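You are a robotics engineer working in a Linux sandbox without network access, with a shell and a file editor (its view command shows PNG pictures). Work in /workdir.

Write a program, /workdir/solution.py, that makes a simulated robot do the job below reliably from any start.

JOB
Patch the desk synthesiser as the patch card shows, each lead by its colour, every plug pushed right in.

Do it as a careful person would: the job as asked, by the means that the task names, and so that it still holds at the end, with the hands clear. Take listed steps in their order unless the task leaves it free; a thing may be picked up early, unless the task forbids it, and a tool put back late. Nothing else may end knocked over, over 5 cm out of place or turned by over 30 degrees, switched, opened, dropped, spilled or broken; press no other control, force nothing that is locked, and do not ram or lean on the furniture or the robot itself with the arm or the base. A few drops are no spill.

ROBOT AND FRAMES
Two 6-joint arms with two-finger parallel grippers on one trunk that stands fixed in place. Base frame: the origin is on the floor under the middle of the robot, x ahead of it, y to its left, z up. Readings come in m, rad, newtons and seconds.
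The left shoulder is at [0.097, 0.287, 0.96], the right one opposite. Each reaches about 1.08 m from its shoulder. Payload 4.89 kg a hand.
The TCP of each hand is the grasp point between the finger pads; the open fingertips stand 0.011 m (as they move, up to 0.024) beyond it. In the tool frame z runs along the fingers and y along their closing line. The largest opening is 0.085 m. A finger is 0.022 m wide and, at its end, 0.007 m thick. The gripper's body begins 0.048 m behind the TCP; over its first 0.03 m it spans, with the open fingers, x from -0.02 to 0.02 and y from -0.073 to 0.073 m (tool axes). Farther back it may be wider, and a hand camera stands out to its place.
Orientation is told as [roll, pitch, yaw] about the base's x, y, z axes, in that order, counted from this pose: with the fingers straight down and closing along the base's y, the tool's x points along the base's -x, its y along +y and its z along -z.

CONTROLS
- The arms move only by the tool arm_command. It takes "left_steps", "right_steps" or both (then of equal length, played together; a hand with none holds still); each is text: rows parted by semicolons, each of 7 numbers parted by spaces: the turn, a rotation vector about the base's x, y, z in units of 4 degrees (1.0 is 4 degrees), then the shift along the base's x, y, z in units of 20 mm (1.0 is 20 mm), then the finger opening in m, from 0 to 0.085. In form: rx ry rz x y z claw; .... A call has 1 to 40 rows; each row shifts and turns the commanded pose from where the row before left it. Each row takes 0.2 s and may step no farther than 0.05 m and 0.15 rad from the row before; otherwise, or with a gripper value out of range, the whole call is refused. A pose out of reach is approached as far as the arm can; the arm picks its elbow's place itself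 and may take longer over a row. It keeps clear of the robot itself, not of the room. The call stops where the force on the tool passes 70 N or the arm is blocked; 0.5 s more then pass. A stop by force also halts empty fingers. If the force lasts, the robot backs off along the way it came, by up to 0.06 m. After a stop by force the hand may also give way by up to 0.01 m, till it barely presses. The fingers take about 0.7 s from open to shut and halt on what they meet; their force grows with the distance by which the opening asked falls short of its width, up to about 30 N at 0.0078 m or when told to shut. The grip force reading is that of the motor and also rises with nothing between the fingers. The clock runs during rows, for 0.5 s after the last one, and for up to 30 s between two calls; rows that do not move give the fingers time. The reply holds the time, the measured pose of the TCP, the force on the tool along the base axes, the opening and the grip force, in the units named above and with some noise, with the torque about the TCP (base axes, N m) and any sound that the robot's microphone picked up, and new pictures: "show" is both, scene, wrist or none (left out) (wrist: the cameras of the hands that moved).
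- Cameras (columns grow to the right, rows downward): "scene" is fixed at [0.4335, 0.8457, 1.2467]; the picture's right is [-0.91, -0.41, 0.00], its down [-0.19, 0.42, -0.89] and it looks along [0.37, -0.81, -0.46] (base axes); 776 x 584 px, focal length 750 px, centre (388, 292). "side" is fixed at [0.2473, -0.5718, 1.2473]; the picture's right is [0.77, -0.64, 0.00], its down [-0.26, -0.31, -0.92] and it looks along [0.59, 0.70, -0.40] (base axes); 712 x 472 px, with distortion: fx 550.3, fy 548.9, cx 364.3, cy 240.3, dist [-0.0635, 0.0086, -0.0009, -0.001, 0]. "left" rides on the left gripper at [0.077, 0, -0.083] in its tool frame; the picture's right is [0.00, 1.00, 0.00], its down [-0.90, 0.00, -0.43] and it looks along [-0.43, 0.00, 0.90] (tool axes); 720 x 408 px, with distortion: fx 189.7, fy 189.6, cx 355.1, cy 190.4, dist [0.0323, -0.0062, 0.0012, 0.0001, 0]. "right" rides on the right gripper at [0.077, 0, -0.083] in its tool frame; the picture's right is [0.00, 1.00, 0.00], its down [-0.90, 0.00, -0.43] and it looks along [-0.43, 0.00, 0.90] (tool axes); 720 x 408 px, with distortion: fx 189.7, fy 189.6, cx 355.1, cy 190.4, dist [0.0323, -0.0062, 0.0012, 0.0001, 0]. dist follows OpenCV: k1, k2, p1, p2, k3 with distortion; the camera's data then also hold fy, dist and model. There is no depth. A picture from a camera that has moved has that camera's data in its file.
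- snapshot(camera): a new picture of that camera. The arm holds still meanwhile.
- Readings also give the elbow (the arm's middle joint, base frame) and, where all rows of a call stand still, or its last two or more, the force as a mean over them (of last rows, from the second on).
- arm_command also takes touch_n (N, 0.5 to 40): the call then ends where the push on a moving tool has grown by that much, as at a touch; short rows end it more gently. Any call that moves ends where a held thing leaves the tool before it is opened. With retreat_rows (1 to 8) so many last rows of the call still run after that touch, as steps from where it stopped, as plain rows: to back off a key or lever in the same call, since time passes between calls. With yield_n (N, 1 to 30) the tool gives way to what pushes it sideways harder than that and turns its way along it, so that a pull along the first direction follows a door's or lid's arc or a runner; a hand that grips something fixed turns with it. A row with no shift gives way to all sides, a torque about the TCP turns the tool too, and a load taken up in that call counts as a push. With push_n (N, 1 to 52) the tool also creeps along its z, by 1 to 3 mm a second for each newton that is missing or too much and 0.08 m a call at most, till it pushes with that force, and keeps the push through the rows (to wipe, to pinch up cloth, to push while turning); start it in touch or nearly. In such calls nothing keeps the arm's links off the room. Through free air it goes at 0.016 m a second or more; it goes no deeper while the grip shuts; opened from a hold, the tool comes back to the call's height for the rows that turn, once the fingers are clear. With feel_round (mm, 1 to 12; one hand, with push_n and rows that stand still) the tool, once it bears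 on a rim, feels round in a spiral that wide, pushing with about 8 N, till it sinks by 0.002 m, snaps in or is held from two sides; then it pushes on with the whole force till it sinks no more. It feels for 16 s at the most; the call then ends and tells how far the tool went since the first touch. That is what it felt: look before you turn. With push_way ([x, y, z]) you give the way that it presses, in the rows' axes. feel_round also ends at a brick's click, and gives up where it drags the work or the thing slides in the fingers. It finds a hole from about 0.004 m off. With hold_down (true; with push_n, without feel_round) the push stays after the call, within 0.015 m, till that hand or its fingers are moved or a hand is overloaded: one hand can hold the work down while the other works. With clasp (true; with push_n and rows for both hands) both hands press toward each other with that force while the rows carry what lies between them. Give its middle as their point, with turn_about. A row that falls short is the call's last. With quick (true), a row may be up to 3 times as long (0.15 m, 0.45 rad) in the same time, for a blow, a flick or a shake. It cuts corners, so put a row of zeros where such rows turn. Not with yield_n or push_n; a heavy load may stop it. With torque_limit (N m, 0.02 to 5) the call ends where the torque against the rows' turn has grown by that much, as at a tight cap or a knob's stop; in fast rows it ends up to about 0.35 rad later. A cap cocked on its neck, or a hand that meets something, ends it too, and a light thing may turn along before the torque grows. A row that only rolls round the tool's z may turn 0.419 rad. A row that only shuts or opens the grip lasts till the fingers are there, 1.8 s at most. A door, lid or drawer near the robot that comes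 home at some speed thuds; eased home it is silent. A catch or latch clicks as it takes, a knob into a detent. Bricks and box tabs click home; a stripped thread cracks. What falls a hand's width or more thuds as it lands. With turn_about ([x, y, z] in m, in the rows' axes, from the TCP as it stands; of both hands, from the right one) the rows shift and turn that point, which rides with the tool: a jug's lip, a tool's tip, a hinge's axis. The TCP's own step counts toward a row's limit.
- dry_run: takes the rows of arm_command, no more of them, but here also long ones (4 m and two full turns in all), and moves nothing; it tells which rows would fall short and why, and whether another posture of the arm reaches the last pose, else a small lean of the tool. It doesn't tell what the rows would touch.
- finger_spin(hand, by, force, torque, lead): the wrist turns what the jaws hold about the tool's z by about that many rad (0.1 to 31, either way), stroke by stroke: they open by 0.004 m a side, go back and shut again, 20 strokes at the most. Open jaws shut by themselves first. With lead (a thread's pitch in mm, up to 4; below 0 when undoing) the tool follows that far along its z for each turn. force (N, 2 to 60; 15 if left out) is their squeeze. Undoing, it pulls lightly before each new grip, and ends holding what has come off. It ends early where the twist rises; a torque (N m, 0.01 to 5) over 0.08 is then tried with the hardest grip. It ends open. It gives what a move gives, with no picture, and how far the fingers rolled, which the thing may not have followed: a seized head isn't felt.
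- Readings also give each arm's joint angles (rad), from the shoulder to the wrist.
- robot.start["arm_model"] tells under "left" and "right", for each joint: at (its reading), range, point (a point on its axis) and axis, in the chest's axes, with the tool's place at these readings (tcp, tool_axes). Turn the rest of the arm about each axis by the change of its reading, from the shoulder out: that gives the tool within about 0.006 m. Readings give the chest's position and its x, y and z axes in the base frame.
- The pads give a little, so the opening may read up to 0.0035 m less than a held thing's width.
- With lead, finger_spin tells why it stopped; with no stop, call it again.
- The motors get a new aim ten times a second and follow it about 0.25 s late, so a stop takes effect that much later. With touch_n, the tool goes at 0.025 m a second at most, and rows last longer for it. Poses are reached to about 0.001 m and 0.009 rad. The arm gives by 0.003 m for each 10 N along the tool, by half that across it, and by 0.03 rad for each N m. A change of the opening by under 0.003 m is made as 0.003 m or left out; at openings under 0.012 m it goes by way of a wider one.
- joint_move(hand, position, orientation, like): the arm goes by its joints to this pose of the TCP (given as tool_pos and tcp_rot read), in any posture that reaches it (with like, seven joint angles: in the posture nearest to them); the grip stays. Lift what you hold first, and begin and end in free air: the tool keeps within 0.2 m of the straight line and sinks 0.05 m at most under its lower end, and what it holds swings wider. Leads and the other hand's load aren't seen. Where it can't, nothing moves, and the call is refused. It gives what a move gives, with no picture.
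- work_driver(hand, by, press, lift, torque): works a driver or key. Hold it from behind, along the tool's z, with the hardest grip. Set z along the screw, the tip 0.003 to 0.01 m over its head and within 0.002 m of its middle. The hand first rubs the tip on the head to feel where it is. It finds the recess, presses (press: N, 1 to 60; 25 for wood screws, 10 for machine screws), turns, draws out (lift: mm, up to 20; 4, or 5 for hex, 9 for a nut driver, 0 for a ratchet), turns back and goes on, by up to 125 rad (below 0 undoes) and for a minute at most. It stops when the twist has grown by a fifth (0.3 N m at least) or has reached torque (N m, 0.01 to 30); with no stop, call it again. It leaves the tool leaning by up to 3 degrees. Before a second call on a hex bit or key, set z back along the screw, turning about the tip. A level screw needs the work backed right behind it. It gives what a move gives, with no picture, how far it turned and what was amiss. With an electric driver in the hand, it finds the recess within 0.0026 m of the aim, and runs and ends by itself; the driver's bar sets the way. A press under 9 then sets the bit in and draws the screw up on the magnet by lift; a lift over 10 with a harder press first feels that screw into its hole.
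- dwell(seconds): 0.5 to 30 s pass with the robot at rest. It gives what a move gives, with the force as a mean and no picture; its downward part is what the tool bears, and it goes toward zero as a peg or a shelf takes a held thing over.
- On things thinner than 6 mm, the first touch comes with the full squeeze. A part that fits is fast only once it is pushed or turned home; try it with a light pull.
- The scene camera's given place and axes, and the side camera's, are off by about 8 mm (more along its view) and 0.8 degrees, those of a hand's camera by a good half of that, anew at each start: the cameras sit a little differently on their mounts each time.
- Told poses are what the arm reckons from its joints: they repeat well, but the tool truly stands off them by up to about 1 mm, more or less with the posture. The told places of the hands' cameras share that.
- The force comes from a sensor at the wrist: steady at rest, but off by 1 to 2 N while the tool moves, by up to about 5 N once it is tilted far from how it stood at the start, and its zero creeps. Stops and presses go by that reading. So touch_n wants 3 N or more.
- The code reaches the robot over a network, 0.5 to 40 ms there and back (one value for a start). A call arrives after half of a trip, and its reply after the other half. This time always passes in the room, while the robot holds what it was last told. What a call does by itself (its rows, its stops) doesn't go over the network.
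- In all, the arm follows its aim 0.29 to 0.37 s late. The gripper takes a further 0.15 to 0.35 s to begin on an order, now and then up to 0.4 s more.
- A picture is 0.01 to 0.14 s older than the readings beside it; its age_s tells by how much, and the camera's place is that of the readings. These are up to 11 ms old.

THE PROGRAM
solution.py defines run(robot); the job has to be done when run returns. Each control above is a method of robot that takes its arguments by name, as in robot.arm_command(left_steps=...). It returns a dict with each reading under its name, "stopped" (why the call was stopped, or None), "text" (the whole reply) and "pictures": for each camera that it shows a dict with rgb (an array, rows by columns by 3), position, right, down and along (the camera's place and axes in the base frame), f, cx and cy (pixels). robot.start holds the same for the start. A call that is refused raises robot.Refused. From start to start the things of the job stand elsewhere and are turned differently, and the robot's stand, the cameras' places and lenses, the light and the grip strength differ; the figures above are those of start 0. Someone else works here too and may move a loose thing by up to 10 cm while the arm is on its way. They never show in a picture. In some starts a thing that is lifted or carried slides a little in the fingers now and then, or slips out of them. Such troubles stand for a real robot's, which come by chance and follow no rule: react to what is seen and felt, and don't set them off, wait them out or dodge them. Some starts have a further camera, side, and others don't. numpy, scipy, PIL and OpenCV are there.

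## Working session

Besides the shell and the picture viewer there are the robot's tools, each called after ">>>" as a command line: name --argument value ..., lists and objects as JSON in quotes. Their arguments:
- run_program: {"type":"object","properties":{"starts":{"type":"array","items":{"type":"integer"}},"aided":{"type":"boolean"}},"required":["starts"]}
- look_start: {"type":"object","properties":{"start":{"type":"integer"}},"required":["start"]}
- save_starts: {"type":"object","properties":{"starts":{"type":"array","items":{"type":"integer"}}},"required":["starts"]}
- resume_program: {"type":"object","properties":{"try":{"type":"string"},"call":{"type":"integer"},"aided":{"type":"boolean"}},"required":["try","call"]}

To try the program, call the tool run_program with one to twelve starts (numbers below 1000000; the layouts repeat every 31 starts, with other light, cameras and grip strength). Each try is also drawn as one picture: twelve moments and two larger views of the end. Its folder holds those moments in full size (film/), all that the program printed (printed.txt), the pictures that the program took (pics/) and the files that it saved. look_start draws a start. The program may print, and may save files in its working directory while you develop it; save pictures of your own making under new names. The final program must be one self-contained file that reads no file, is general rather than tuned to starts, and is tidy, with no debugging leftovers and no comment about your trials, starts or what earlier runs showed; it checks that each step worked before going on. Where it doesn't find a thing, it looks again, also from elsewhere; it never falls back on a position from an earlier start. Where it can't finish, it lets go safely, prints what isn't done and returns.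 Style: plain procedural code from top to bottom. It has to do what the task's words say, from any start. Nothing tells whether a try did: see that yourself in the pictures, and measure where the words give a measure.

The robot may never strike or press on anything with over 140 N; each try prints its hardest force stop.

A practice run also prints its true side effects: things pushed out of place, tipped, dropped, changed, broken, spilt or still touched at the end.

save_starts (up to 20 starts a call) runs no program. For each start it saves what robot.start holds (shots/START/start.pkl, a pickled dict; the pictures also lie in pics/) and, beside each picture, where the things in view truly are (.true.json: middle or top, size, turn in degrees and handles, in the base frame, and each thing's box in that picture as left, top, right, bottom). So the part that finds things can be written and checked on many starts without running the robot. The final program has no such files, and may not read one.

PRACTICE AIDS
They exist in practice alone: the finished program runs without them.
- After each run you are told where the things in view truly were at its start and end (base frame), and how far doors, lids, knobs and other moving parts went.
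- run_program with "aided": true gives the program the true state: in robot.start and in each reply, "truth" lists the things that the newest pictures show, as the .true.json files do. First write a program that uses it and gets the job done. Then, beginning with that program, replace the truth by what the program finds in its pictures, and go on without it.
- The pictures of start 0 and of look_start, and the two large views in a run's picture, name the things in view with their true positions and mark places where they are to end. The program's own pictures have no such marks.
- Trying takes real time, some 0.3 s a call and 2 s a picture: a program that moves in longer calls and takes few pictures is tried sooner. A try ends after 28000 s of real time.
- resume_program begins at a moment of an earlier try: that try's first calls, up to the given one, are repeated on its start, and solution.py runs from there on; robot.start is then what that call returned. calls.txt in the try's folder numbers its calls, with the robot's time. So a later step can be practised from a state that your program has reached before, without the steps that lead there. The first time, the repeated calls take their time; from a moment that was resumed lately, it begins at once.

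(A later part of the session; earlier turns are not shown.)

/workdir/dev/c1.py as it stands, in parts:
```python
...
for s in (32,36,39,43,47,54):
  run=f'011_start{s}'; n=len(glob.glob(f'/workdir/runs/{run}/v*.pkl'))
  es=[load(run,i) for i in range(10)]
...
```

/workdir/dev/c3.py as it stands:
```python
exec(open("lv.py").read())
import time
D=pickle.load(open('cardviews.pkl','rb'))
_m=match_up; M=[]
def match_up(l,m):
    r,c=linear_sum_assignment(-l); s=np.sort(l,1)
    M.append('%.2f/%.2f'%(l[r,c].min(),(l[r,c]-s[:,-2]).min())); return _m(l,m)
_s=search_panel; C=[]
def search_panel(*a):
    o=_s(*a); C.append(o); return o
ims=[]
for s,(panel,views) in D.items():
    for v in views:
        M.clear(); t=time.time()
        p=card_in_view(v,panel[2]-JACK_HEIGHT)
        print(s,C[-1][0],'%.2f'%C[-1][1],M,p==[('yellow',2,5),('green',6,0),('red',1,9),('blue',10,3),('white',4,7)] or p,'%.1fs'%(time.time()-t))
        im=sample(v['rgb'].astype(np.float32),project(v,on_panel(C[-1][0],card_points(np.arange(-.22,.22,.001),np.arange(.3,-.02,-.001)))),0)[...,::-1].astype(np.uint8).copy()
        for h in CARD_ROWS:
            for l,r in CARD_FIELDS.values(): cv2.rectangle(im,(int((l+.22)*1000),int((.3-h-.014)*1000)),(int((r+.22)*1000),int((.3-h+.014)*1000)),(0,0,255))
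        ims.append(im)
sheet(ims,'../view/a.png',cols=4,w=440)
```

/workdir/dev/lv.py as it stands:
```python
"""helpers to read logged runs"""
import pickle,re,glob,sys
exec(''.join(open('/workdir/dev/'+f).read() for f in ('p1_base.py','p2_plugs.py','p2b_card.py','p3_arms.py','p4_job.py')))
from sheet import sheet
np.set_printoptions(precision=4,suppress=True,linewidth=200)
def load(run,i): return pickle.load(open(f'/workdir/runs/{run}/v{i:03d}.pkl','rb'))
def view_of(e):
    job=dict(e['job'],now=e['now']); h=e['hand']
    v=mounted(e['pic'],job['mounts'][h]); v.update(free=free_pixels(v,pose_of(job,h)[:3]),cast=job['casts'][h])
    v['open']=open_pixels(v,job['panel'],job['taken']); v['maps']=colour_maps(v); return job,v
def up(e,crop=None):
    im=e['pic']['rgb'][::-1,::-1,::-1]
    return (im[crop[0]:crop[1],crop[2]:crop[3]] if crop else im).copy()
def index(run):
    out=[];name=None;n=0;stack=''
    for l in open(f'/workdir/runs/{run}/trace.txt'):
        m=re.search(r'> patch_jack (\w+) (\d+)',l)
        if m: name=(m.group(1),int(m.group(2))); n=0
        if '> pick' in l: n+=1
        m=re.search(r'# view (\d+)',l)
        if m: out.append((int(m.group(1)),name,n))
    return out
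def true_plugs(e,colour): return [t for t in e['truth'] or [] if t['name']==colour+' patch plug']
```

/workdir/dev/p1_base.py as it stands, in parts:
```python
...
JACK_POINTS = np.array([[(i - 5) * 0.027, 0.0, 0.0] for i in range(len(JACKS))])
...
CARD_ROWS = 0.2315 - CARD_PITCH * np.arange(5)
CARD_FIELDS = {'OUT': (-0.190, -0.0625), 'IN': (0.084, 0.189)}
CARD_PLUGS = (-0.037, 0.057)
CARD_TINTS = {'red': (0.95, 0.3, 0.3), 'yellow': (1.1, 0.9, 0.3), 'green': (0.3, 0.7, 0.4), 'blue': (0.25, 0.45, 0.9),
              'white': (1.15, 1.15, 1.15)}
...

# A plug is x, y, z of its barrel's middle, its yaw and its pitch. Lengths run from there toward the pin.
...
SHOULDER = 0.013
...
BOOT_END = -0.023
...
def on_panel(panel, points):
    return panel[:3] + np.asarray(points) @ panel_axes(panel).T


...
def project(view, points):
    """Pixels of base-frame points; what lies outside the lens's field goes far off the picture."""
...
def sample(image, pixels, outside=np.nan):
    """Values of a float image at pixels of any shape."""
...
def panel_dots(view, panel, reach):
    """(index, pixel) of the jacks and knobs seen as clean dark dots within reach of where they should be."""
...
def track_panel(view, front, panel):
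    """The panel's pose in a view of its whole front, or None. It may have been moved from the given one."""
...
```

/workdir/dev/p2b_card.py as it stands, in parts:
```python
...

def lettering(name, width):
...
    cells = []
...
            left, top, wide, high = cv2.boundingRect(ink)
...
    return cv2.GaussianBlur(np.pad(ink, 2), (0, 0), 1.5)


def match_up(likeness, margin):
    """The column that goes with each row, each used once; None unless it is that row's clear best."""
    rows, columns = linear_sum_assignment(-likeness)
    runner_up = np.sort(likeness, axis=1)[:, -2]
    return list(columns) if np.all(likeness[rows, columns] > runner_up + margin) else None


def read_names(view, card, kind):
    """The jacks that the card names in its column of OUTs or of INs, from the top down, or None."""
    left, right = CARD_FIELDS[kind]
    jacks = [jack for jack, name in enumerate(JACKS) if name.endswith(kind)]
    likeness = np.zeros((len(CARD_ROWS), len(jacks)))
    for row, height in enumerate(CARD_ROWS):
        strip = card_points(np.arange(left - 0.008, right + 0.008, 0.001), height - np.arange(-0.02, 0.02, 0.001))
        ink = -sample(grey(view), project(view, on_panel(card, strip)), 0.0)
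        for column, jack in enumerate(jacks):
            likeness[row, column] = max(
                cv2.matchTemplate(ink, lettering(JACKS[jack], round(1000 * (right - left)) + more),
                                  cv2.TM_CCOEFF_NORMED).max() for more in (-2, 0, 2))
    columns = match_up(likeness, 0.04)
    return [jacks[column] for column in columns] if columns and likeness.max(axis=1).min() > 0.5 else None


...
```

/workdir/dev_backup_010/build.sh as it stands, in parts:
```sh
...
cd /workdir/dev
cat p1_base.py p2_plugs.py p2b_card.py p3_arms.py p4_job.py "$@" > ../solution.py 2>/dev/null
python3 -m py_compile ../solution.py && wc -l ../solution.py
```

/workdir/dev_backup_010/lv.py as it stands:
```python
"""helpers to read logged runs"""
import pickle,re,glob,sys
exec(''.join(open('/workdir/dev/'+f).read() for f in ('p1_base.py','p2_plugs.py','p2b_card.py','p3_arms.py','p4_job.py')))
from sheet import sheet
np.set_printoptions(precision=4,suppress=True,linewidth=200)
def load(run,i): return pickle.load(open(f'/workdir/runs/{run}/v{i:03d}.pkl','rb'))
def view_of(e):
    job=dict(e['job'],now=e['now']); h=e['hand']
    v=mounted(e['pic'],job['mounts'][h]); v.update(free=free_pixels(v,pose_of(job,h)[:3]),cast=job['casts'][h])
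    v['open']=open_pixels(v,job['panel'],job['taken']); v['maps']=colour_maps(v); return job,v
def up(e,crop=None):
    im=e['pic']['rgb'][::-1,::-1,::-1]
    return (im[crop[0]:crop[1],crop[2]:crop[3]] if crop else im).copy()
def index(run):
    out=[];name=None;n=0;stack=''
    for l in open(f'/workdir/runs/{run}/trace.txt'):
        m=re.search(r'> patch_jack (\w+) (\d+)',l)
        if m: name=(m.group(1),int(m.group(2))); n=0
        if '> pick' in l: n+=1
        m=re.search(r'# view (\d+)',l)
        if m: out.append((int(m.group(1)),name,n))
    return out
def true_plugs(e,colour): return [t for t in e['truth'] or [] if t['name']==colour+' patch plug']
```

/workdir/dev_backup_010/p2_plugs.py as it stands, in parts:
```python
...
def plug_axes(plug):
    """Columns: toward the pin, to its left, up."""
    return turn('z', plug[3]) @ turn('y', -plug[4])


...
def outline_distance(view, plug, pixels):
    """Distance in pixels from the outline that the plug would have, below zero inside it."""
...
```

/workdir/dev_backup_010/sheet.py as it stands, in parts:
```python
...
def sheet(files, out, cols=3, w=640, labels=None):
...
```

View /workdir/view/a.png

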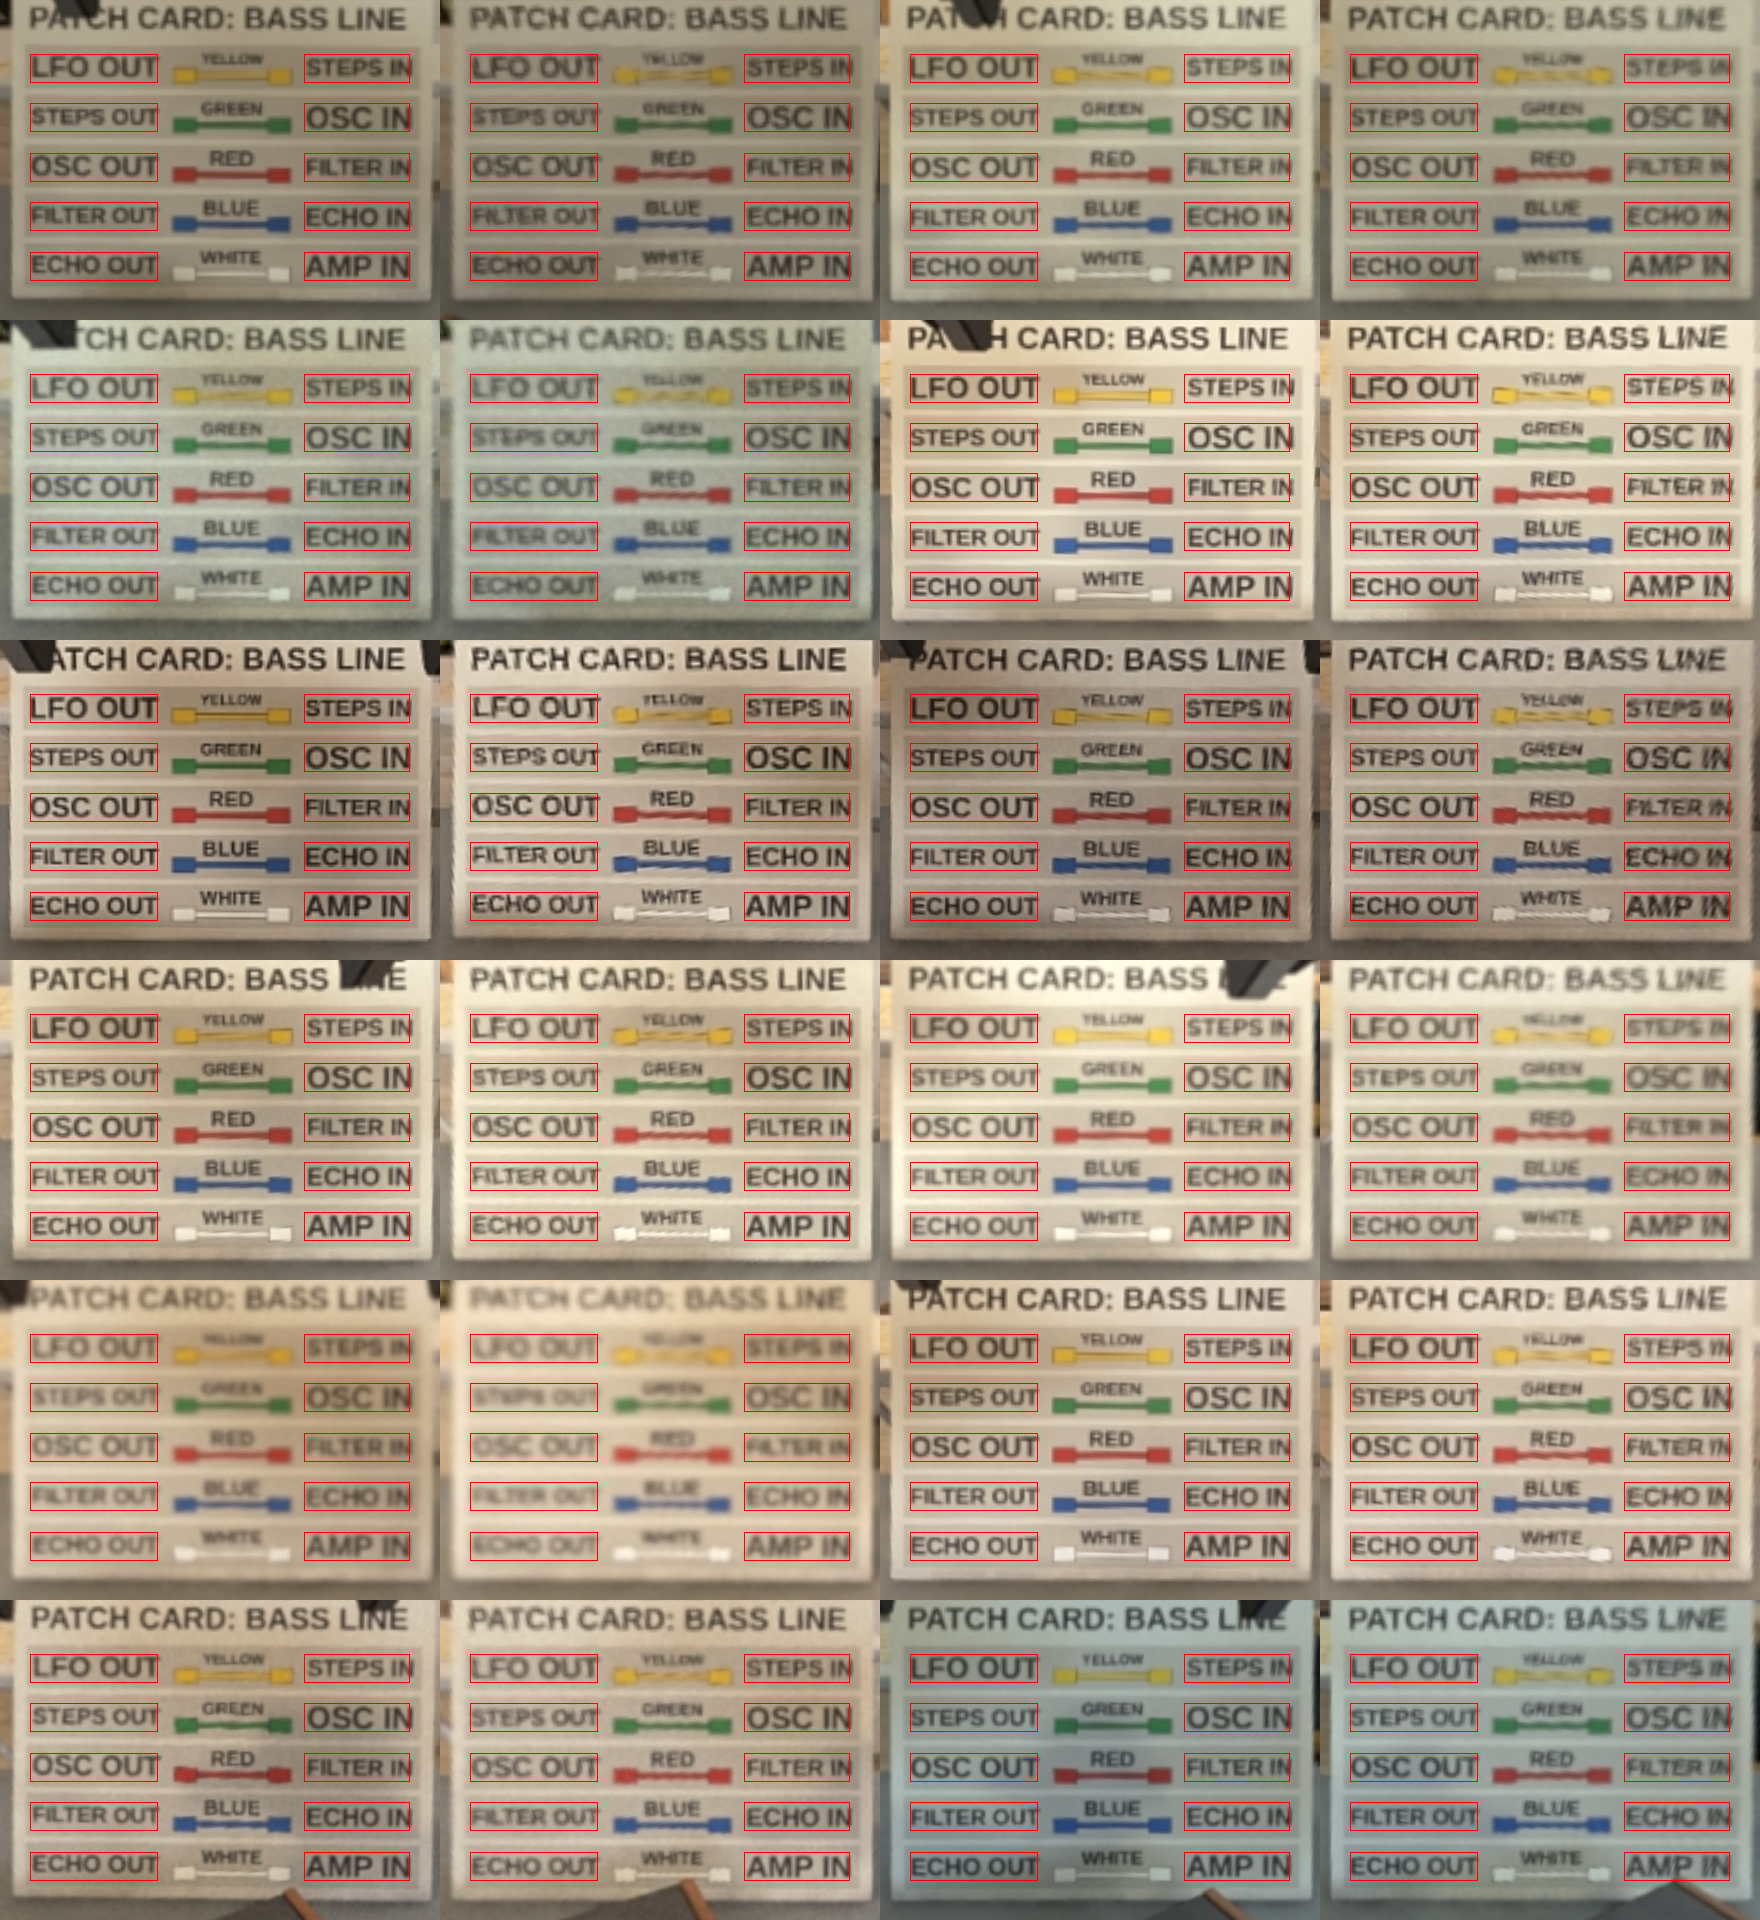

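```bash
cd /workdir/dev && python3 - <<'E'
s=open('p2b_card.py').read()
old=s[s.index("def lettering"):s.index("def match_up")]
new='''def lettering(name, width):
    """The name in bold capitals on a strip of this many millimetres' width, at a pixel to the millimetre."""
    cells = []
    for letter in name:
        cell = np.zeros((70, LETTER_WIDTHS.get(letter, 72)), np.float32)
        if letter != ' ':
            ink = cv2.putText(np.zeros((100, 100), np.uint8), letter, (20, 70), cv2.FONT_HERSHEY_SIMPLEX, 2, 255, 8)
            left, top, wide, high = cv2.boundingRect(ink)
            edge = 2 if letter == 'T' else 6
            cell[:, edge:-edge] = cv2.resize(ink[top:top + high, left:left + wide], (cell.shape[1] - 2 * edge, 70))
        cells.append(cell)
    ink = np.hstack(cells)[:, 5:-3]
    ink = cv2.resize(ink, (width, round(width * 70 / ink.shape[1])), interpolation=cv2.INTER_AREA)
    return cv2.GaussianBlur(np.pad(ink, 2), (0, 0), 1.5)


'''
s=s.replace(old,new)
open('p2b_card.py','w').write(s)
s=open('p1_base.py').read()
s=s.replace("""              'white': (1.15, 1.15, 1.15)}
""","""              'white': (1.15, 1.15, 1.15)}
LETTER_WIDTHS = {' ': 28, 'I': 28, 'F': 61, 'L': 61, 'T': 61, 'E': 67, 'P': 67, 'S': 67, 'O': 78, 'M': 83}
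""")
s=s.replace("CARD_FIELDS = {'OUT': (-0.190, -0.0625), 'IN': (0.084, 0.189)}","CARD_FIELDS = {'OUT': (-0.190, -0.0625), 'IN': (0.084, 0.189)}")
open('p1_base.py','w').write(s)
E
python3 c3.py
```

```text
32 [1.17   0.033  0.7441 0.076 ] 0.63 ['-0.20/0.41', '0.88/0.26', '0.89/0.32'] True 0.8s
32 [1.171  0.035  0.7441 0.07  ] 0.65 ['-0.23/0.39', '0.86/0.23', '0.89/0.32'] True 0.7s
32 [1.172  0.035  0.7441 0.058 ] 0.63 ['-0.17/0.40', '0.88/0.28', '0.90/0.33'] True 0.8s
32 [1.171  0.035  0.7441 0.058 ] 0.64 ['-0.20/0.39', '0.89/0.28', '0.85/0.31'] True 0.8s
36 [ 1.121   0.143   0.7445 -0.036 ] 0.62 ['-0.17/0.39', '0.90/0.29', '0.89/0.33'] True 0.7s
36 [ 1.121   0.143   0.7445 -0.036 ] 0.64 ['-0.19/0.38', '0.82/0.22', '0.89/0.32'] True 0.7s
36 [ 1.125   0.145   0.7445 -0.042 ] 0.63 ['-0.18/0.41', '0.87/0.25', '0.87/0.34'] True 0.8s
36 [ 1.125   0.144   0.7445 -0.046 ] 0.64 ['-0.16/0.39', '0.88/0.27', '0.87/0.35'] True 0.8s
39 [ 1.182  -0.027   0.7441  0.112 ] 0.58 ['-0.29/0.40', '0.85/0.25', '0.85/0.32'] True 0.8s
39 [ 1.18   -0.027   0.7441  0.124 ] 0.61 ['-0.22/0.39', '0.84/0.26', '0.86/0.34'] True 0.8s
39 [ 1.181  -0.027   0.7441  0.112 ] 0.64 ['-0.28/0.44', '0.88/0.24', '0.88/0.34'] True 0.8s
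39 [ 1.181  -0.027   0.7441  0.112 ] 0.65 ['-0.24/0.41', '0.86/0.25', '0.86/0.30'] True 0.8s
43 [ 1.137  -0.065   0.7439 -0.006 ] 0.57 ['-0.24/0.43', '0.89/0.27', '0.86/0.31'] True 0.7s
43 [ 1.137  -0.066   0.7439 -0.    ] 0.61 ['-0.20/0.39', '0.88/0.24', '0.87/0.32'] True 0.7s
43 [ 1.138  -0.066   0.7439 -0.006 ] 0.64 ['-0.17/0.40', '0.88/0.24', '0.90/0.34'] True 0.7s
43 [ 1.136  -0.066   0.7439 -0.006 ] 0.65 ['-0.19/0.35', '0.89/0.28', '0.84/0.30'] True 0.7s
47 [ 1.155  0.073  0.744 -0.03 ] 0.57 ['-0.28/0.35', '0.80/0.22', '0.86/0.28'] True 0.7s
47 [ 1.155  0.073  0.744 -0.03 ] 0.62 ['-0.21/0.29', '0.67/0.14', '0.81/0.27'] True 0.7s
47 [ 1.155  0.073  0.744 -0.036] 0.64 ['-0.28/0.39', '0.90/0.27', '0.89/0.33'] True 0.8s
47 [ 1.155  0.074  0.744 -0.036] 0.65 ['-0.25/0.39', '0.89/0.25', '0.87/0.32'] True 0.8s
54 [ 1.124  -0.047   0.7447 -0.006 ] 0.59 ['-0.19/0.42', '0.87/0.29', '0.88/0.33'] True 0.7s
54 [ 1.126  -0.046   0.7447 -0.018 ] 0.61 ['-0.18/0.41', '0.88/0.25', '0.88/0.35'] True 0.8s
54 [ 1.126  -0.046   0.7447 -0.024 ] 0.60 ['-0.14/0.44', '0.89/0.29', '0.91/0.34'] True 0.8s
54 [ 1.125  -0.047   0.7447 -0.018 ] 0.63 ['-0.19/0.40', '0.90/0.29', '0.87/0.30'] True 0.8s
```

```bash
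cd /workdir/dev && sed -i 's/columns = match_up(likeness, 0.04)/columns = match_up(likeness, 0.08)/' p2b_card.py
cat > h1.py <<'E'
exec(open("lv.py").read())
run='010_start0'
n=len(glob.glob(f'/workdir/runs/{run}/v*.pkl'))
tags=[(i,load(run,i)['tag']) for i in range(n)]
print([(i,t.replace('patch_jack/','')) for i,t in tags][:26], n)
sel=[i for i,t in tags if t.endswith('plug_in/update_panel')][::2]
ims=[];lab=[]
for i in sel[:10]:
    e=load(run,i); ims.append(up(e,(130,270,305,425))); lab.append(i)
sheet(ims,'../view/a.png',cols=5,w=380,labels=lab)
sheet([up(load(run,i)) for i in (n-1,n-7)],'../view/b.png',cols=1,w=1440)
E
python3 h1.py
```

```text
[(0, 'survey'), (1, 'survey'), (2, 'survey'), (3, 'survey'), (4, 'survey'), (5, 'survey'), (6, 'survey'), (7, 'survey'), (8, 'survey'), (9, 'survey'), (10, 'overview'), (11, 'close_look'), (12, 'plug_in/update_panel'), (13, 'plug_in/update_panel'), (14, 'plug_in'), (15, 'update_panel'), (16, 'overview'), (17, 'close_look'), (18, 'overview'), (19, 'close_look'), (20, 'plug_in/update_panel'), (21, 'plug_in/update_panel'), (22, 'plug_in'), (23, 'update_panel'), (24, 'overview'), (25, 'close_look')] 75
```

View /workdir/view/a.png

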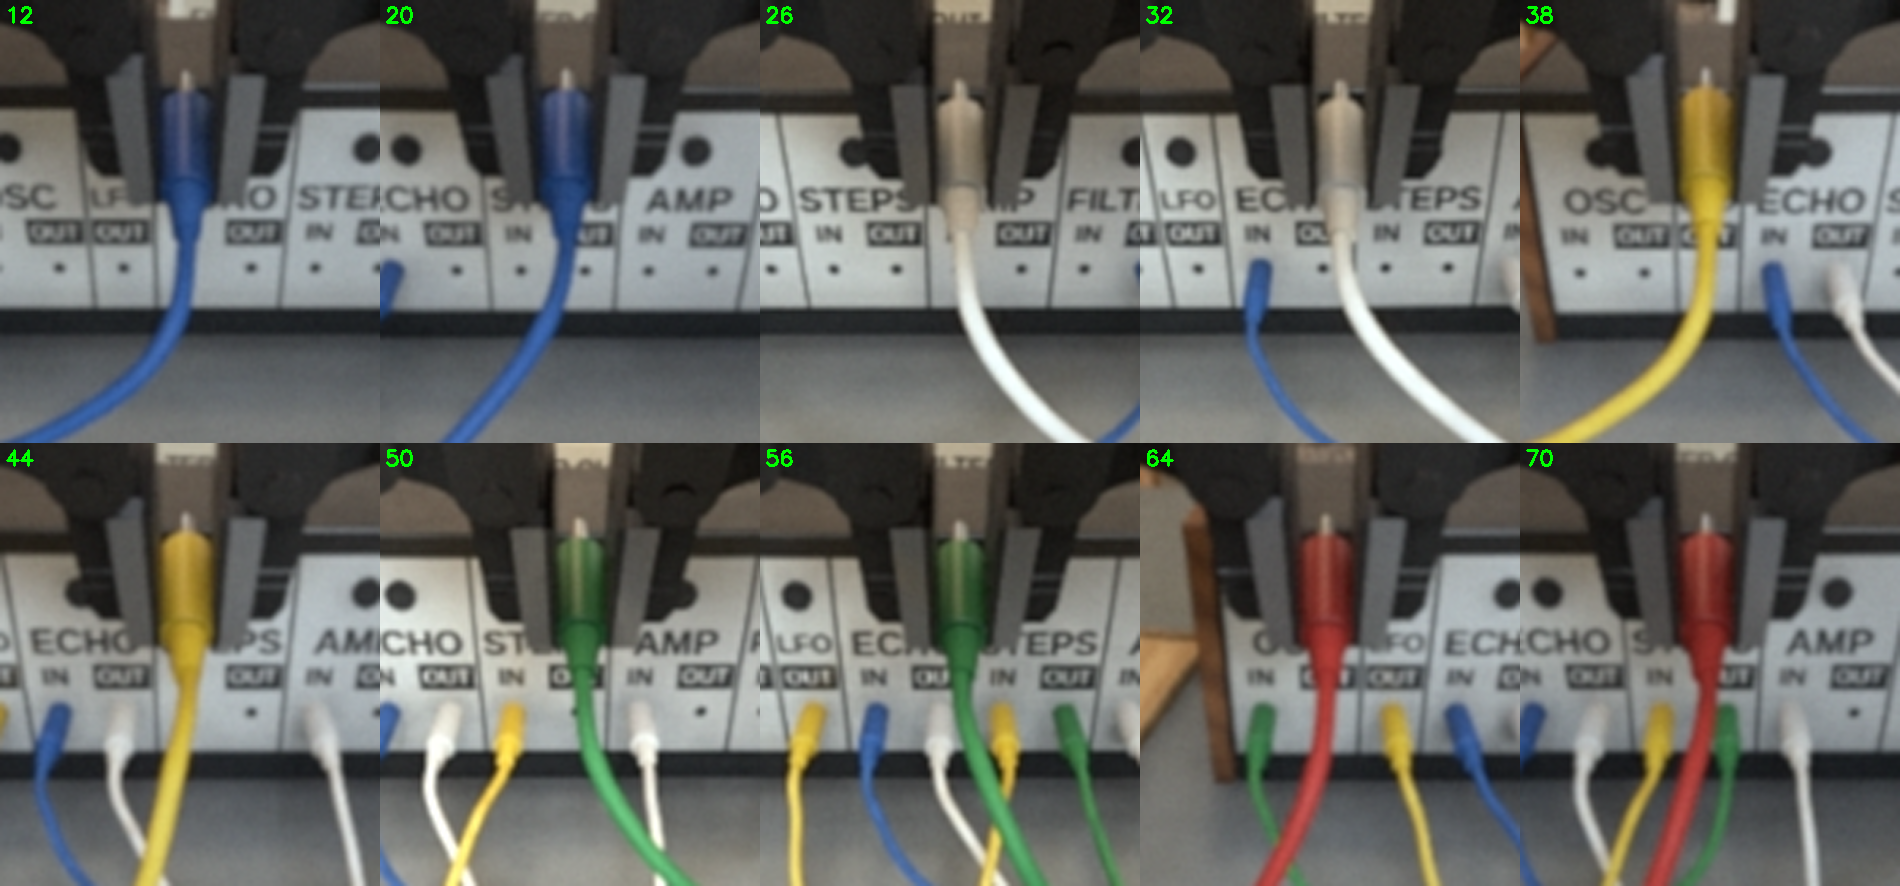

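View /workdir/view/b.png

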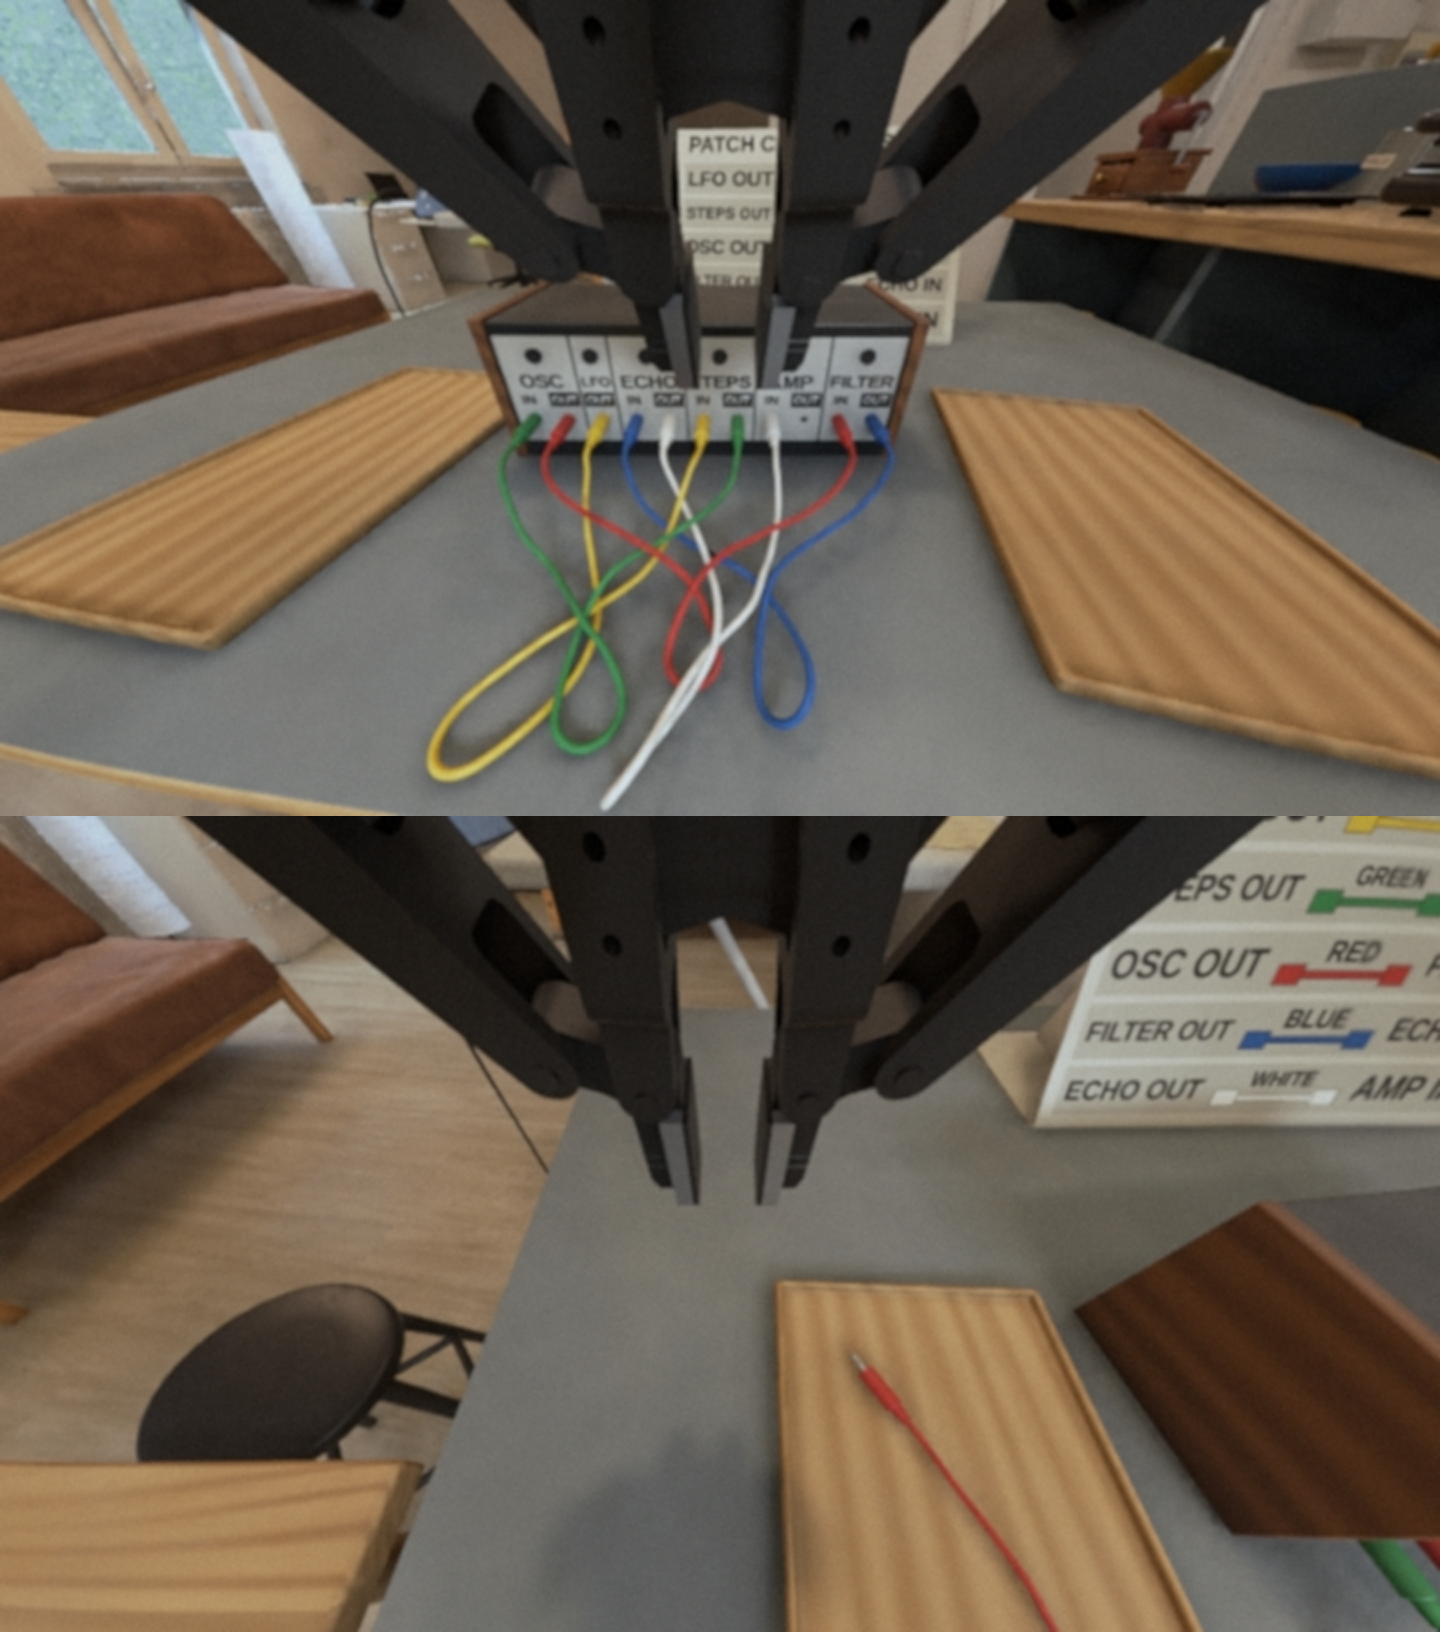

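```bash
cd /workdir/dev && cat > h2.py <<'E'
exec(open("lv.py").read())
def likeness_along(view, colour, plug, shifts):
    axis = plug_axes(plug)[:, 0]
    poses=[np.r_[plug[:3] + shift * axis, plug[3:]] for shift in shifts]
    middle = project(view, plug[:3])
    steps = np.arange(-60, 61)
    pixels = np.round(middle) + np.stack(np.meshgrid(steps, steps), -1).reshape(-1, 2)
    dist = np.array([outline_distance(view, pose, pixels) for pose in poses])
    keep = dist.min(axis=0) < 2.5
    tail = project(view, poses[int(np.argmax(shifts))][:3] + (BOOT_END + 0.002) * axis)
    keep &= (pixels - tail) @ (middle - tail) > 0
    values = sample(view['maps'][colour], pixels[keep], 0.0)
    cover = 1 / (1 + np.exp(np.clip(dist[:, keep] / 0.55, -30, 30)))
    return np.array([np.corrcoef(c, values + 1e-6 * pixels[keep][:, 0])[0, 1] for c in cover]), values
run=sys.argv[1]
n=len(glob.glob(f'/workdir/runs/{run}/v*.pkl'))
shifts=np.arange(-0.016,0.0081,0.001)
for i in range(n):
    e=load(run,i)
    if e['tag']=='patch_jack/update_panel':
        job,v=view_of(e)
        pn=track_panel(v,job['front'],job['panel']); pn=job['panel'] if pn is None else pn
        out=[]
        for j,c in job['taken'].items():
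            plug=np.r_[on_panel(pn,JACK_POINTS[j]-[0,SHOULDER,0]),pn[3],0]
            l,_=likeness_along(v,c,plug,shifts)
            out.append('%s%d:%.0f/%.2f'%(c[0],j,shifts[l.argmax()]*1000,l.max()))
        dots=[d for d,_ in panel_dots(v,pn,0.003) if d<11]
        print(i,' '.join(out),'empty',dots)
E
python3 h2.py 010_start0
```

```text
15 b3:-3/0.96 empty [0, 1, 2, 4, 5, 6, 7, 8, 9, 10]
23 b3:-2/0.96 b10:-2/0.96 empty [0, 1, 2, 4, 5, 6, 7, 8, 9]
29 b3:-2/0.95 b10:-1/0.97 w7:8/0.29 empty [0, 1, 2, 4, 5, 6, 8, 9]
35 b3:-2/0.96 b10:-1/0.97 w7:8/0.32 w4:6/0.31 empty [0, 1, 2, 5, 6, 8, 9]
41 b3:-2/0.97 b10:-1/0.98 w7:8/0.39 w4:8/0.40 y2:-3/0.95 empty [0, 1, 5, 6, 8, 9]
47 b3:-2/0.96 b10:-1/0.98 w7:8/0.30 w4:7/0.29 y2:-2/0.96 y5:-4/0.96 empty [0, 1, 6, 8, 9]
53 b3:-2/0.97 b10:-1/0.96 w7:8/0.12 w4:6/0.30 y2:-2/0.96 y5:-4/0.96 g6:-4/0.96 empty [0, 1, 8, 9]
59 b3:-2/0.97 b10:-1/0.97 w7:8/0.29 w4:6/0.35 y2:-3/0.96 y5:-4/0.96 g6:-4/0.96 g0:-2/0.96 empty [1, 8, 9]
67 b3:-3/0.97 b10:-1/0.98 w7:8/0.24 w4:8/0.42 y2:-3/0.96 y5:-4/0.97 g6:-3/0.96 g0:-3/0.96 r1:-4/0.96 empty [8, 9]
73 b3:-2/0.97 b10:-1/0.96 w7:8/0.08 w4:7/0.29 y2:-3/0.96 y5:-4/0.96 g6:-3/0.95 g0:-2/0.96 r1:-4/0.95 r9:-3/0.96 empty [8]
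74 b3:-4/0.96 b10:-2/0.97 w7:8/-0.04 w4:6/0.26 y2:-4/0.97 y5:-4/0.97 g6:-5/0.95 g0:-3/0.95 r1:-4/0.95 r9:-4/0.96 empty [8]
```

```bash
cd /workdir/dev && python3 tr.py 010_start0; sed -n '/> plug_in/,/< plug_in/p' ../runs/010_start0/trace.txt | head -40 | cut -c1-220; grep -n "feel_round\|hold_down" ../runs/010_start0/calls.txt | head -5 | cut -c1-300; sed -n 25,60p ../runs/010_start0/calls.txt | cut -c1-150
```

```text
== 010_start0
blue 3 c21 t27 r33: o P(y-0.0 l0.21 r0.00 w24) roll-0.00 [-22.4:7 -18.0:19 -15.5:19S -15.4:6]
blue 10 c51 t88 r154: o P(y-0.0 l0.03 r-0.28 w18) LD o P(y0.4 l0.21 r0.00 w24) roll-0.20 [-24.8:4x -20.5:23 -16.8:18S -16.7:9]
white 7 c95 t173 r338: o P(y-0.1 l0.21 r0.00 w24) roll0.000 [-27.9:2x -19.5:2F -19.6:4 -18.2:21 -15.7:19 -14.0:18S -14.1:7]
white 4 c128 t240 r496: o P(y-0.3 l0.21 r0.00 w24) roll0.000 [-21.8:5 -15.9:13S -16.0:4]
yellow 2 c156 t297 r621: o P(y-0.0 l0.21 r0.00 w24) roll-0.00 [-24.1:5x -20.0:21 -15.7:16S -15.7:7]
yellow 5 c186 t359 r754: o P(y0.4 l0.21 r0.00 w24) roll-0.10 [-22.3:6 -16.7:14S -16.7:7]
green 6 c214 t415 r885: o P(y-0.1 l0.21 r0.00 w24) roll0.000 [-25.6:2x -19.1:21 -17.1:21 -15.2:22 -12.2:19 -10.9:22S -10.9:7]
green 0 c247 t482 r1046: o P(y-0.7 l0.21 r0.00 w24) roll0.100 [-22.3:6 -15.6:12S -15.6:8]
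red 1 c275 t541 r1203: o P(y-0.0 l0.03 r0.28 w18) LD o P(y0.1 l0.21 r0.00 w24) roll-0.10 [-22.7:6 -15.6:13S -15.7:8]
red 9 c319 t627 r1384: o P(y0.6 l0.21 r0.00 w24) roll-0.00 [-22.8:5 -16.3:15S -16.3:6]
    > plug_in left 3 {reach:0.0300, rise:-0.0008, lean:0.2090} call 31 t 46.4 real 55
      > carry left [0.7054 0.1190 0.8700 0.1142 0.5500 0.0000] 0.0750 call 31 t 46.4 real 55
      < carry None
      > update_panel left call 32 t 52.6 real 75
         # view 12
      < update_panel <d>
      > plan_hands left 3 {reach:0.0300, rise:-0.0008, lean:0.2090} call 33 t 52.6 real 77
      < plan_hands (-0.0000, [0.9176 0.0684 0.8650 1.1000 0.5000 0.0000])
      > hold_case right [0.9176 0.0684 0.8650 1.1000 0.5000 0.0000] call 33 t 52.6 real 77
         . r 15 P [ 19.7 104.3 120.3] [63.  28.4 -0.1] F [0.8, -0.7, -0.1] w 0.0  
        > feel_floor right [0.9176 0.0684 0.8650 1.1000 0.5000 0.0000] 0.8590 call 34 t 57.2 real 84
           . r 19 P [ 19.9 105.4  85.4] [63.  28.7  0.3] F [1.1, -0.8, 0.8] w 0.0 stopped in row 17 (right hand): the force on the tool changed by as mu 
        < feel_floor 0.8574
         . r 5 P [ 20.  105.3  85.6] [63.  29.7 -0.5] F [-3.9, -1.8, 32.5] w 0.0  
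      < hold_case True
      > update_panel left call 37 t 64.4 real 95
         # view 13
      < update_panel <d>
       # view 14
      > push_home left [0.7753 0.1265 0.7808 0.1136 0.2090 -0.0000] call 40 t 68.2 real 109
         . l 4 P [-53.8 -34.    1.4] [ 6.4 12.   0. ] F [-0.4, -0.1, -0.1] w 0.0107  
         . l 11 P [-53.8 -22.4   0.6] [ 6.7 11.9 -0.2] F [-6.3, -2.7, 3.3] w 0.0107  
         . l 7 P [-54.1 -18.   -0.2] [ 6.8 10.9  0. ] F [-19.4, -1.9, 3.7] w 0.0107  
         . l 3 P [-54.1 -15.5  -0.2] [ 6.8 10.9  0. ] F [-18.5, -1.7, 4.0] w 0.0107  ['heard: snap']
         . l 3 P [-54.  -15.4  -0.3] [ 6.8 11.3 -0.2] F [-5.7, -2.2, 1.7] w 0.0107  
      < push_home True
    < plug_in True
    > plug_in left 10 {reach:0.0300, rise:-0.0007, lean:0.2090} call 75 t 129.7 real 226
      > carry left [0.7140 0.0454 0.8700 0.1142 0.5500 0.0000] 0.0750 call 75 t 129.7 real 226
      < carry None
      > update_panel left call 76 t 136.2 real 251
         # view 20
      < update_panel <d>
      > plan_hands left 10 {reach:0.0300, rise:-0.0007, lean:0.2090} call 77 t 136.2 real 253
      < plan_hands (-0.2000, [0.9314 -0.0502 0.8650 1.5000 0.7500 0.0000])
      > hold_case right [0.9314 -0.0502 0.8650 1.5000 0.7500 0.0000] call 77 t 136.2 real 253
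         . r 15 P [139.8 104.8 120.3] [86.  42.9 -0.1] F [0.5, -1.1, 0.1] w 0.0  
        > feel_floor right [0.9314 -0.0502 0.8650 1.5000 0.7500 0.0000] 0.8590 call 78 t 140.9 real 262
           . r 19 P [140.8 104.9  87.3] [85.9 43.  -0.1] F [0.3, -0.7, 1.5] w 0.0 stopped in row 16 (right hand): the force on the tool changed by as mu 
        < feel_floor 0.8575
25 36.3 s arm_command
26 36.4 s snapshot
27 38.6 s arm_command
28 40.2 s arm_command
29 43.6 s arm_command
30 44.5 s arm_command
31 46.4 s arm_command
32 52.6 s arm_command
33 52.6 s snapshot
34 57.2 s arm_command
35 58.7 s arm_command
36 62.7 s arm_command
37 64.4 s arm_command
38 64.4 s snapshot
39 68.2 s arm_command
40 68.2 s snapshot
41 69.8 s arm_command
42 72.8 s arm_command
43 74.9 s arm_command
44 76.2 s arm_command
45 77.5 s arm_command
46 79.2 s arm_command
47 80.6 s arm_command
48 82.9 s arm_command
49 84.4 s arm_command
50 87.9 s arm_command
51 88.0 s snapshot
52 91.9 s arm_command
53 92.0 s snapshot
54 94.1 s arm_command
55 94.2 s snapshot
56 96.4 s arm_command
57 97.7 s arm_command
58 101.5 s arm_command
59 102.4 s arm_command
60 104.3 s arm_command
```

```bash
cd /workdir/dev && awk '/> plug_in/{print $3,$4,$5,$6,$7} /> push_home/{p=1} p&&/ \. /{print} /< push_home/{p=0}' ../runs/010_start0/trace.txt | sed 's/^ *//; s/stopped in row.*/STOP/' | cut -c1-110 | grep -v "^\. . 3 P.*w 0.0107  $" 
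```

```text
left 3 {reach:0.0300, rise:-0.0008, lean:0.2090}
. l 4 P [-53.8 -34.    1.4] [ 6.4 12.   0. ] F [-0.4, -0.1, -0.1] w 0.0107  
. l 11 P [-53.8 -22.4   0.6] [ 6.7 11.9 -0.2] F [-6.3, -2.7, 3.3] w 0.0107  
. l 7 P [-54.1 -18.   -0.2] [ 6.8 10.9  0. ] F [-19.4, -1.9, 3.7] w 0.0107  
. l 3 P [-54.1 -15.5  -0.2] [ 6.8 10.9  0. ] F [-18.5, -1.7, 4.0] w 0.0107  ['heard: snap']
left 10 {reach:0.0300, rise:-0.0007, lean:0.2090}
. l 4 P [134.6 -33.6   0.8] [  6.7  12.  -11.3] F [-1.0, -0.9, -0.8] w 0.0107  
. l 11 P [135.5 -24.8   0.6] [  6.8  11.9 -11.8] F [2.0, -3.6, -1.7] w 0.0107 STOP
. l 10 P [135.7 -20.5   1.1] [  7.   10.8 -11.5] F [-23.4, -1.7, 2.8] w 0.0107  
. l 3 P [135.8 -16.8   0.7] [  7.   11.1 -11.6] F [-18.0, -2.9, 1.4] w 0.0107  ['heard: snap']
. l 2 P [135.7 -16.7   0.6] [  6.9  11.5 -11.7] F [-8.5, -4.2, 0.0] w 0.0107  
right 7 {reach:0.0300, rise:-0.0008, lean:0.2130}
. r 12 P [ 54.3 -27.9   0.3] [ 6.6 11.9  0. ] F [0.0, -1.8, -0.1] w 0.0107 STOP
. r 5 P [ 55.3 -19.5   1.5] [6.6 9.2 0. ] F [-1.3, -0.9, -0.1] w 0.0107 STOP
. r 4 P [ 55.2 -19.6  -0.1] [ 6.3 12.1  0.1] F [-0.2, -3.8, -0.9] w 0.0107  
. r 6 P [ 54.9 -18.2   0. ] [ 6.2 11.2 -0.1] F [-19.2, -9.6, 2.8] w 0.0107  
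. r 3 P [ 55.  -14.    0.1] [ 6.3 11.2 -0.1] F [-16.5, -8.2, 2.1] w 0.0107  ['heard: snap']
. r 2 P [ 55.  -14.1   0.1] [ 6.3 11.6  0.1] F [-5.8, -4.0, -0.5] w 0.0107  
right 4 {reach:0.0300, rise:-0.0008, lean:0.2130}
. r 4 P [-27.5 -34.1   0.1] [ 6.4 12.3  0. ] F [0.2, -0.6, 0.0] w 0.0107  
. r 11 P [-25.8 -21.8   0.9] [ 6.7 11.7 -0.3] F [-3.4, -3.0, -1.4] w 0.0107  
. r 7 P [-25.7 -15.9   0.9] [ 6.8 11.3 -0.3] F [-12.0, -4.5, 0.5] w 0.0107  ['heard: snap']
. r 2 P [-25.7 -16.    0.8] [ 6.8 11.7 -0.2] F [-2.9, -2.1, -0.8] w 0.0107  
left 2 {reach:0.0300, rise:-0.0007, lean:0.2090}
. l 4 P [-81.9 -33.8   0.1] [ 7.  12.   0.1] F [-0.3, -0.4, 0.4] w 0.0107  
. l 11 P [-80.7 -24.1   0.9] [ 6.2 11.9 -0. ] F [4.7, -2.0, -0.9] w 0.0107 STOP
. l 10 P [-80.6 -20.    0.5] [ 6.2 10.6  0.1] F [-21.1, -3.0, 1.1] w 0.0107  
. l 3 P [-80.6 -15.7   0.2] [ 6.1 10.9  0. ] F [-15.1, -4.1, 0.6] w 0.0107  ['heard: snap']
. l 2 P [-80.6 -15.7   0.2] [ 6.1 11.3 -0.1] F [-6.5, -3.5, -1.2] w 0.0107  
left 5 {reach:0.0300, rise:-0.0010, lean:0.2100}
. l 11 P [  0.3 -22.3   0.9] [ 6.3 11.6 -5.9] F [-5.6, -2.9, 1.6] w 0.0107  
. l 8 P [  0.4 -16.7   0.7] [ 6.3 11.2 -5.8] F [-13.7, -1.4, 2.5] w 0.0107  ['heard: snap']
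. l 2 P [  0.3 -16.7   0.6] [ 6.3 11.5 -6. ] F [-6.6, -2.9, 1.1] w 0.0107  
right 6 {reach:0.0300, rise:-0.0008, lean:0.2090}
. r 11 P [ 28.4 -25.6   0.4] [ 6.3 12.  -0.1] F [0.0, -1.6, -0.5] w 0.0107 STOP
. r 10 P [ 28.1 -19.1   0. ] [ 6.1 10.9 -0.4] F [-19.2, -8.3, 1.2] w 0.0107  
. r 3 P [ 28.2 -10.9  -0.4] [ 6.4 10.8 -0.3] F [-20.5, -7.9, 0.9] w 0.0107  ['heard: snap']
right 0 {reach:0.0300, rise:-0.0008, lean:0.2160}
. r 11 P [-134.1  -22.3    1. ] [ 6.5 12.1  5.5] F [-3.6, -4.8, 0.1] w 0.0107  
. r 8 P [-134.5  -15.6    1.5] [ 6.4 11.9  5.4] F [-9.9, -6.4, 0.9] w 0.0107  ['heard: snap']
. r 2 P [-134.6  -15.6    1.4] [ 6.5 12.   5.5] F [-5.9, -4.8, 0.6] w 0.0107  
left 1 {reach:0.0300, rise:-0.0008, lean:0.2090}
. l 11 P [-107.3  -22.7    0.8] [ 6.8 12.  -6.2] F [-4.4, -4.0, 0.1] w 0.0107  
. l 8 P [-107.2  -15.6    1. ] [ 6.8 11.6 -6.1] F [-12.1, -4.2, 2.1] w 0.0107  ['heard: snap']
. l 2 P [-107.1  -15.7    0.9] [ 6.8 11.8 -6.2] F [-7.2, -4.0, 1.0] w 0.0107  
left 9 {reach:0.0300, rise:-0.0009, lean:0.2130}
. l 11 P [108.3 -22.8   1.3] [ 6.5 11.9  0. ] F [-4.9, -1.9, 0.1] w 0.0107  
. l 8 P [108.5 -16.3   1.2] [ 6.5 11.5  0.1] F [-14.6, -0.3, 1.8] w 0.0107  ['heard: snap']
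. l 2 P [108.5 -16.3   1.1] [ 6.4 11.8  0. ] F [-5.8, -2.1, 0.2] w 0.0107  
```

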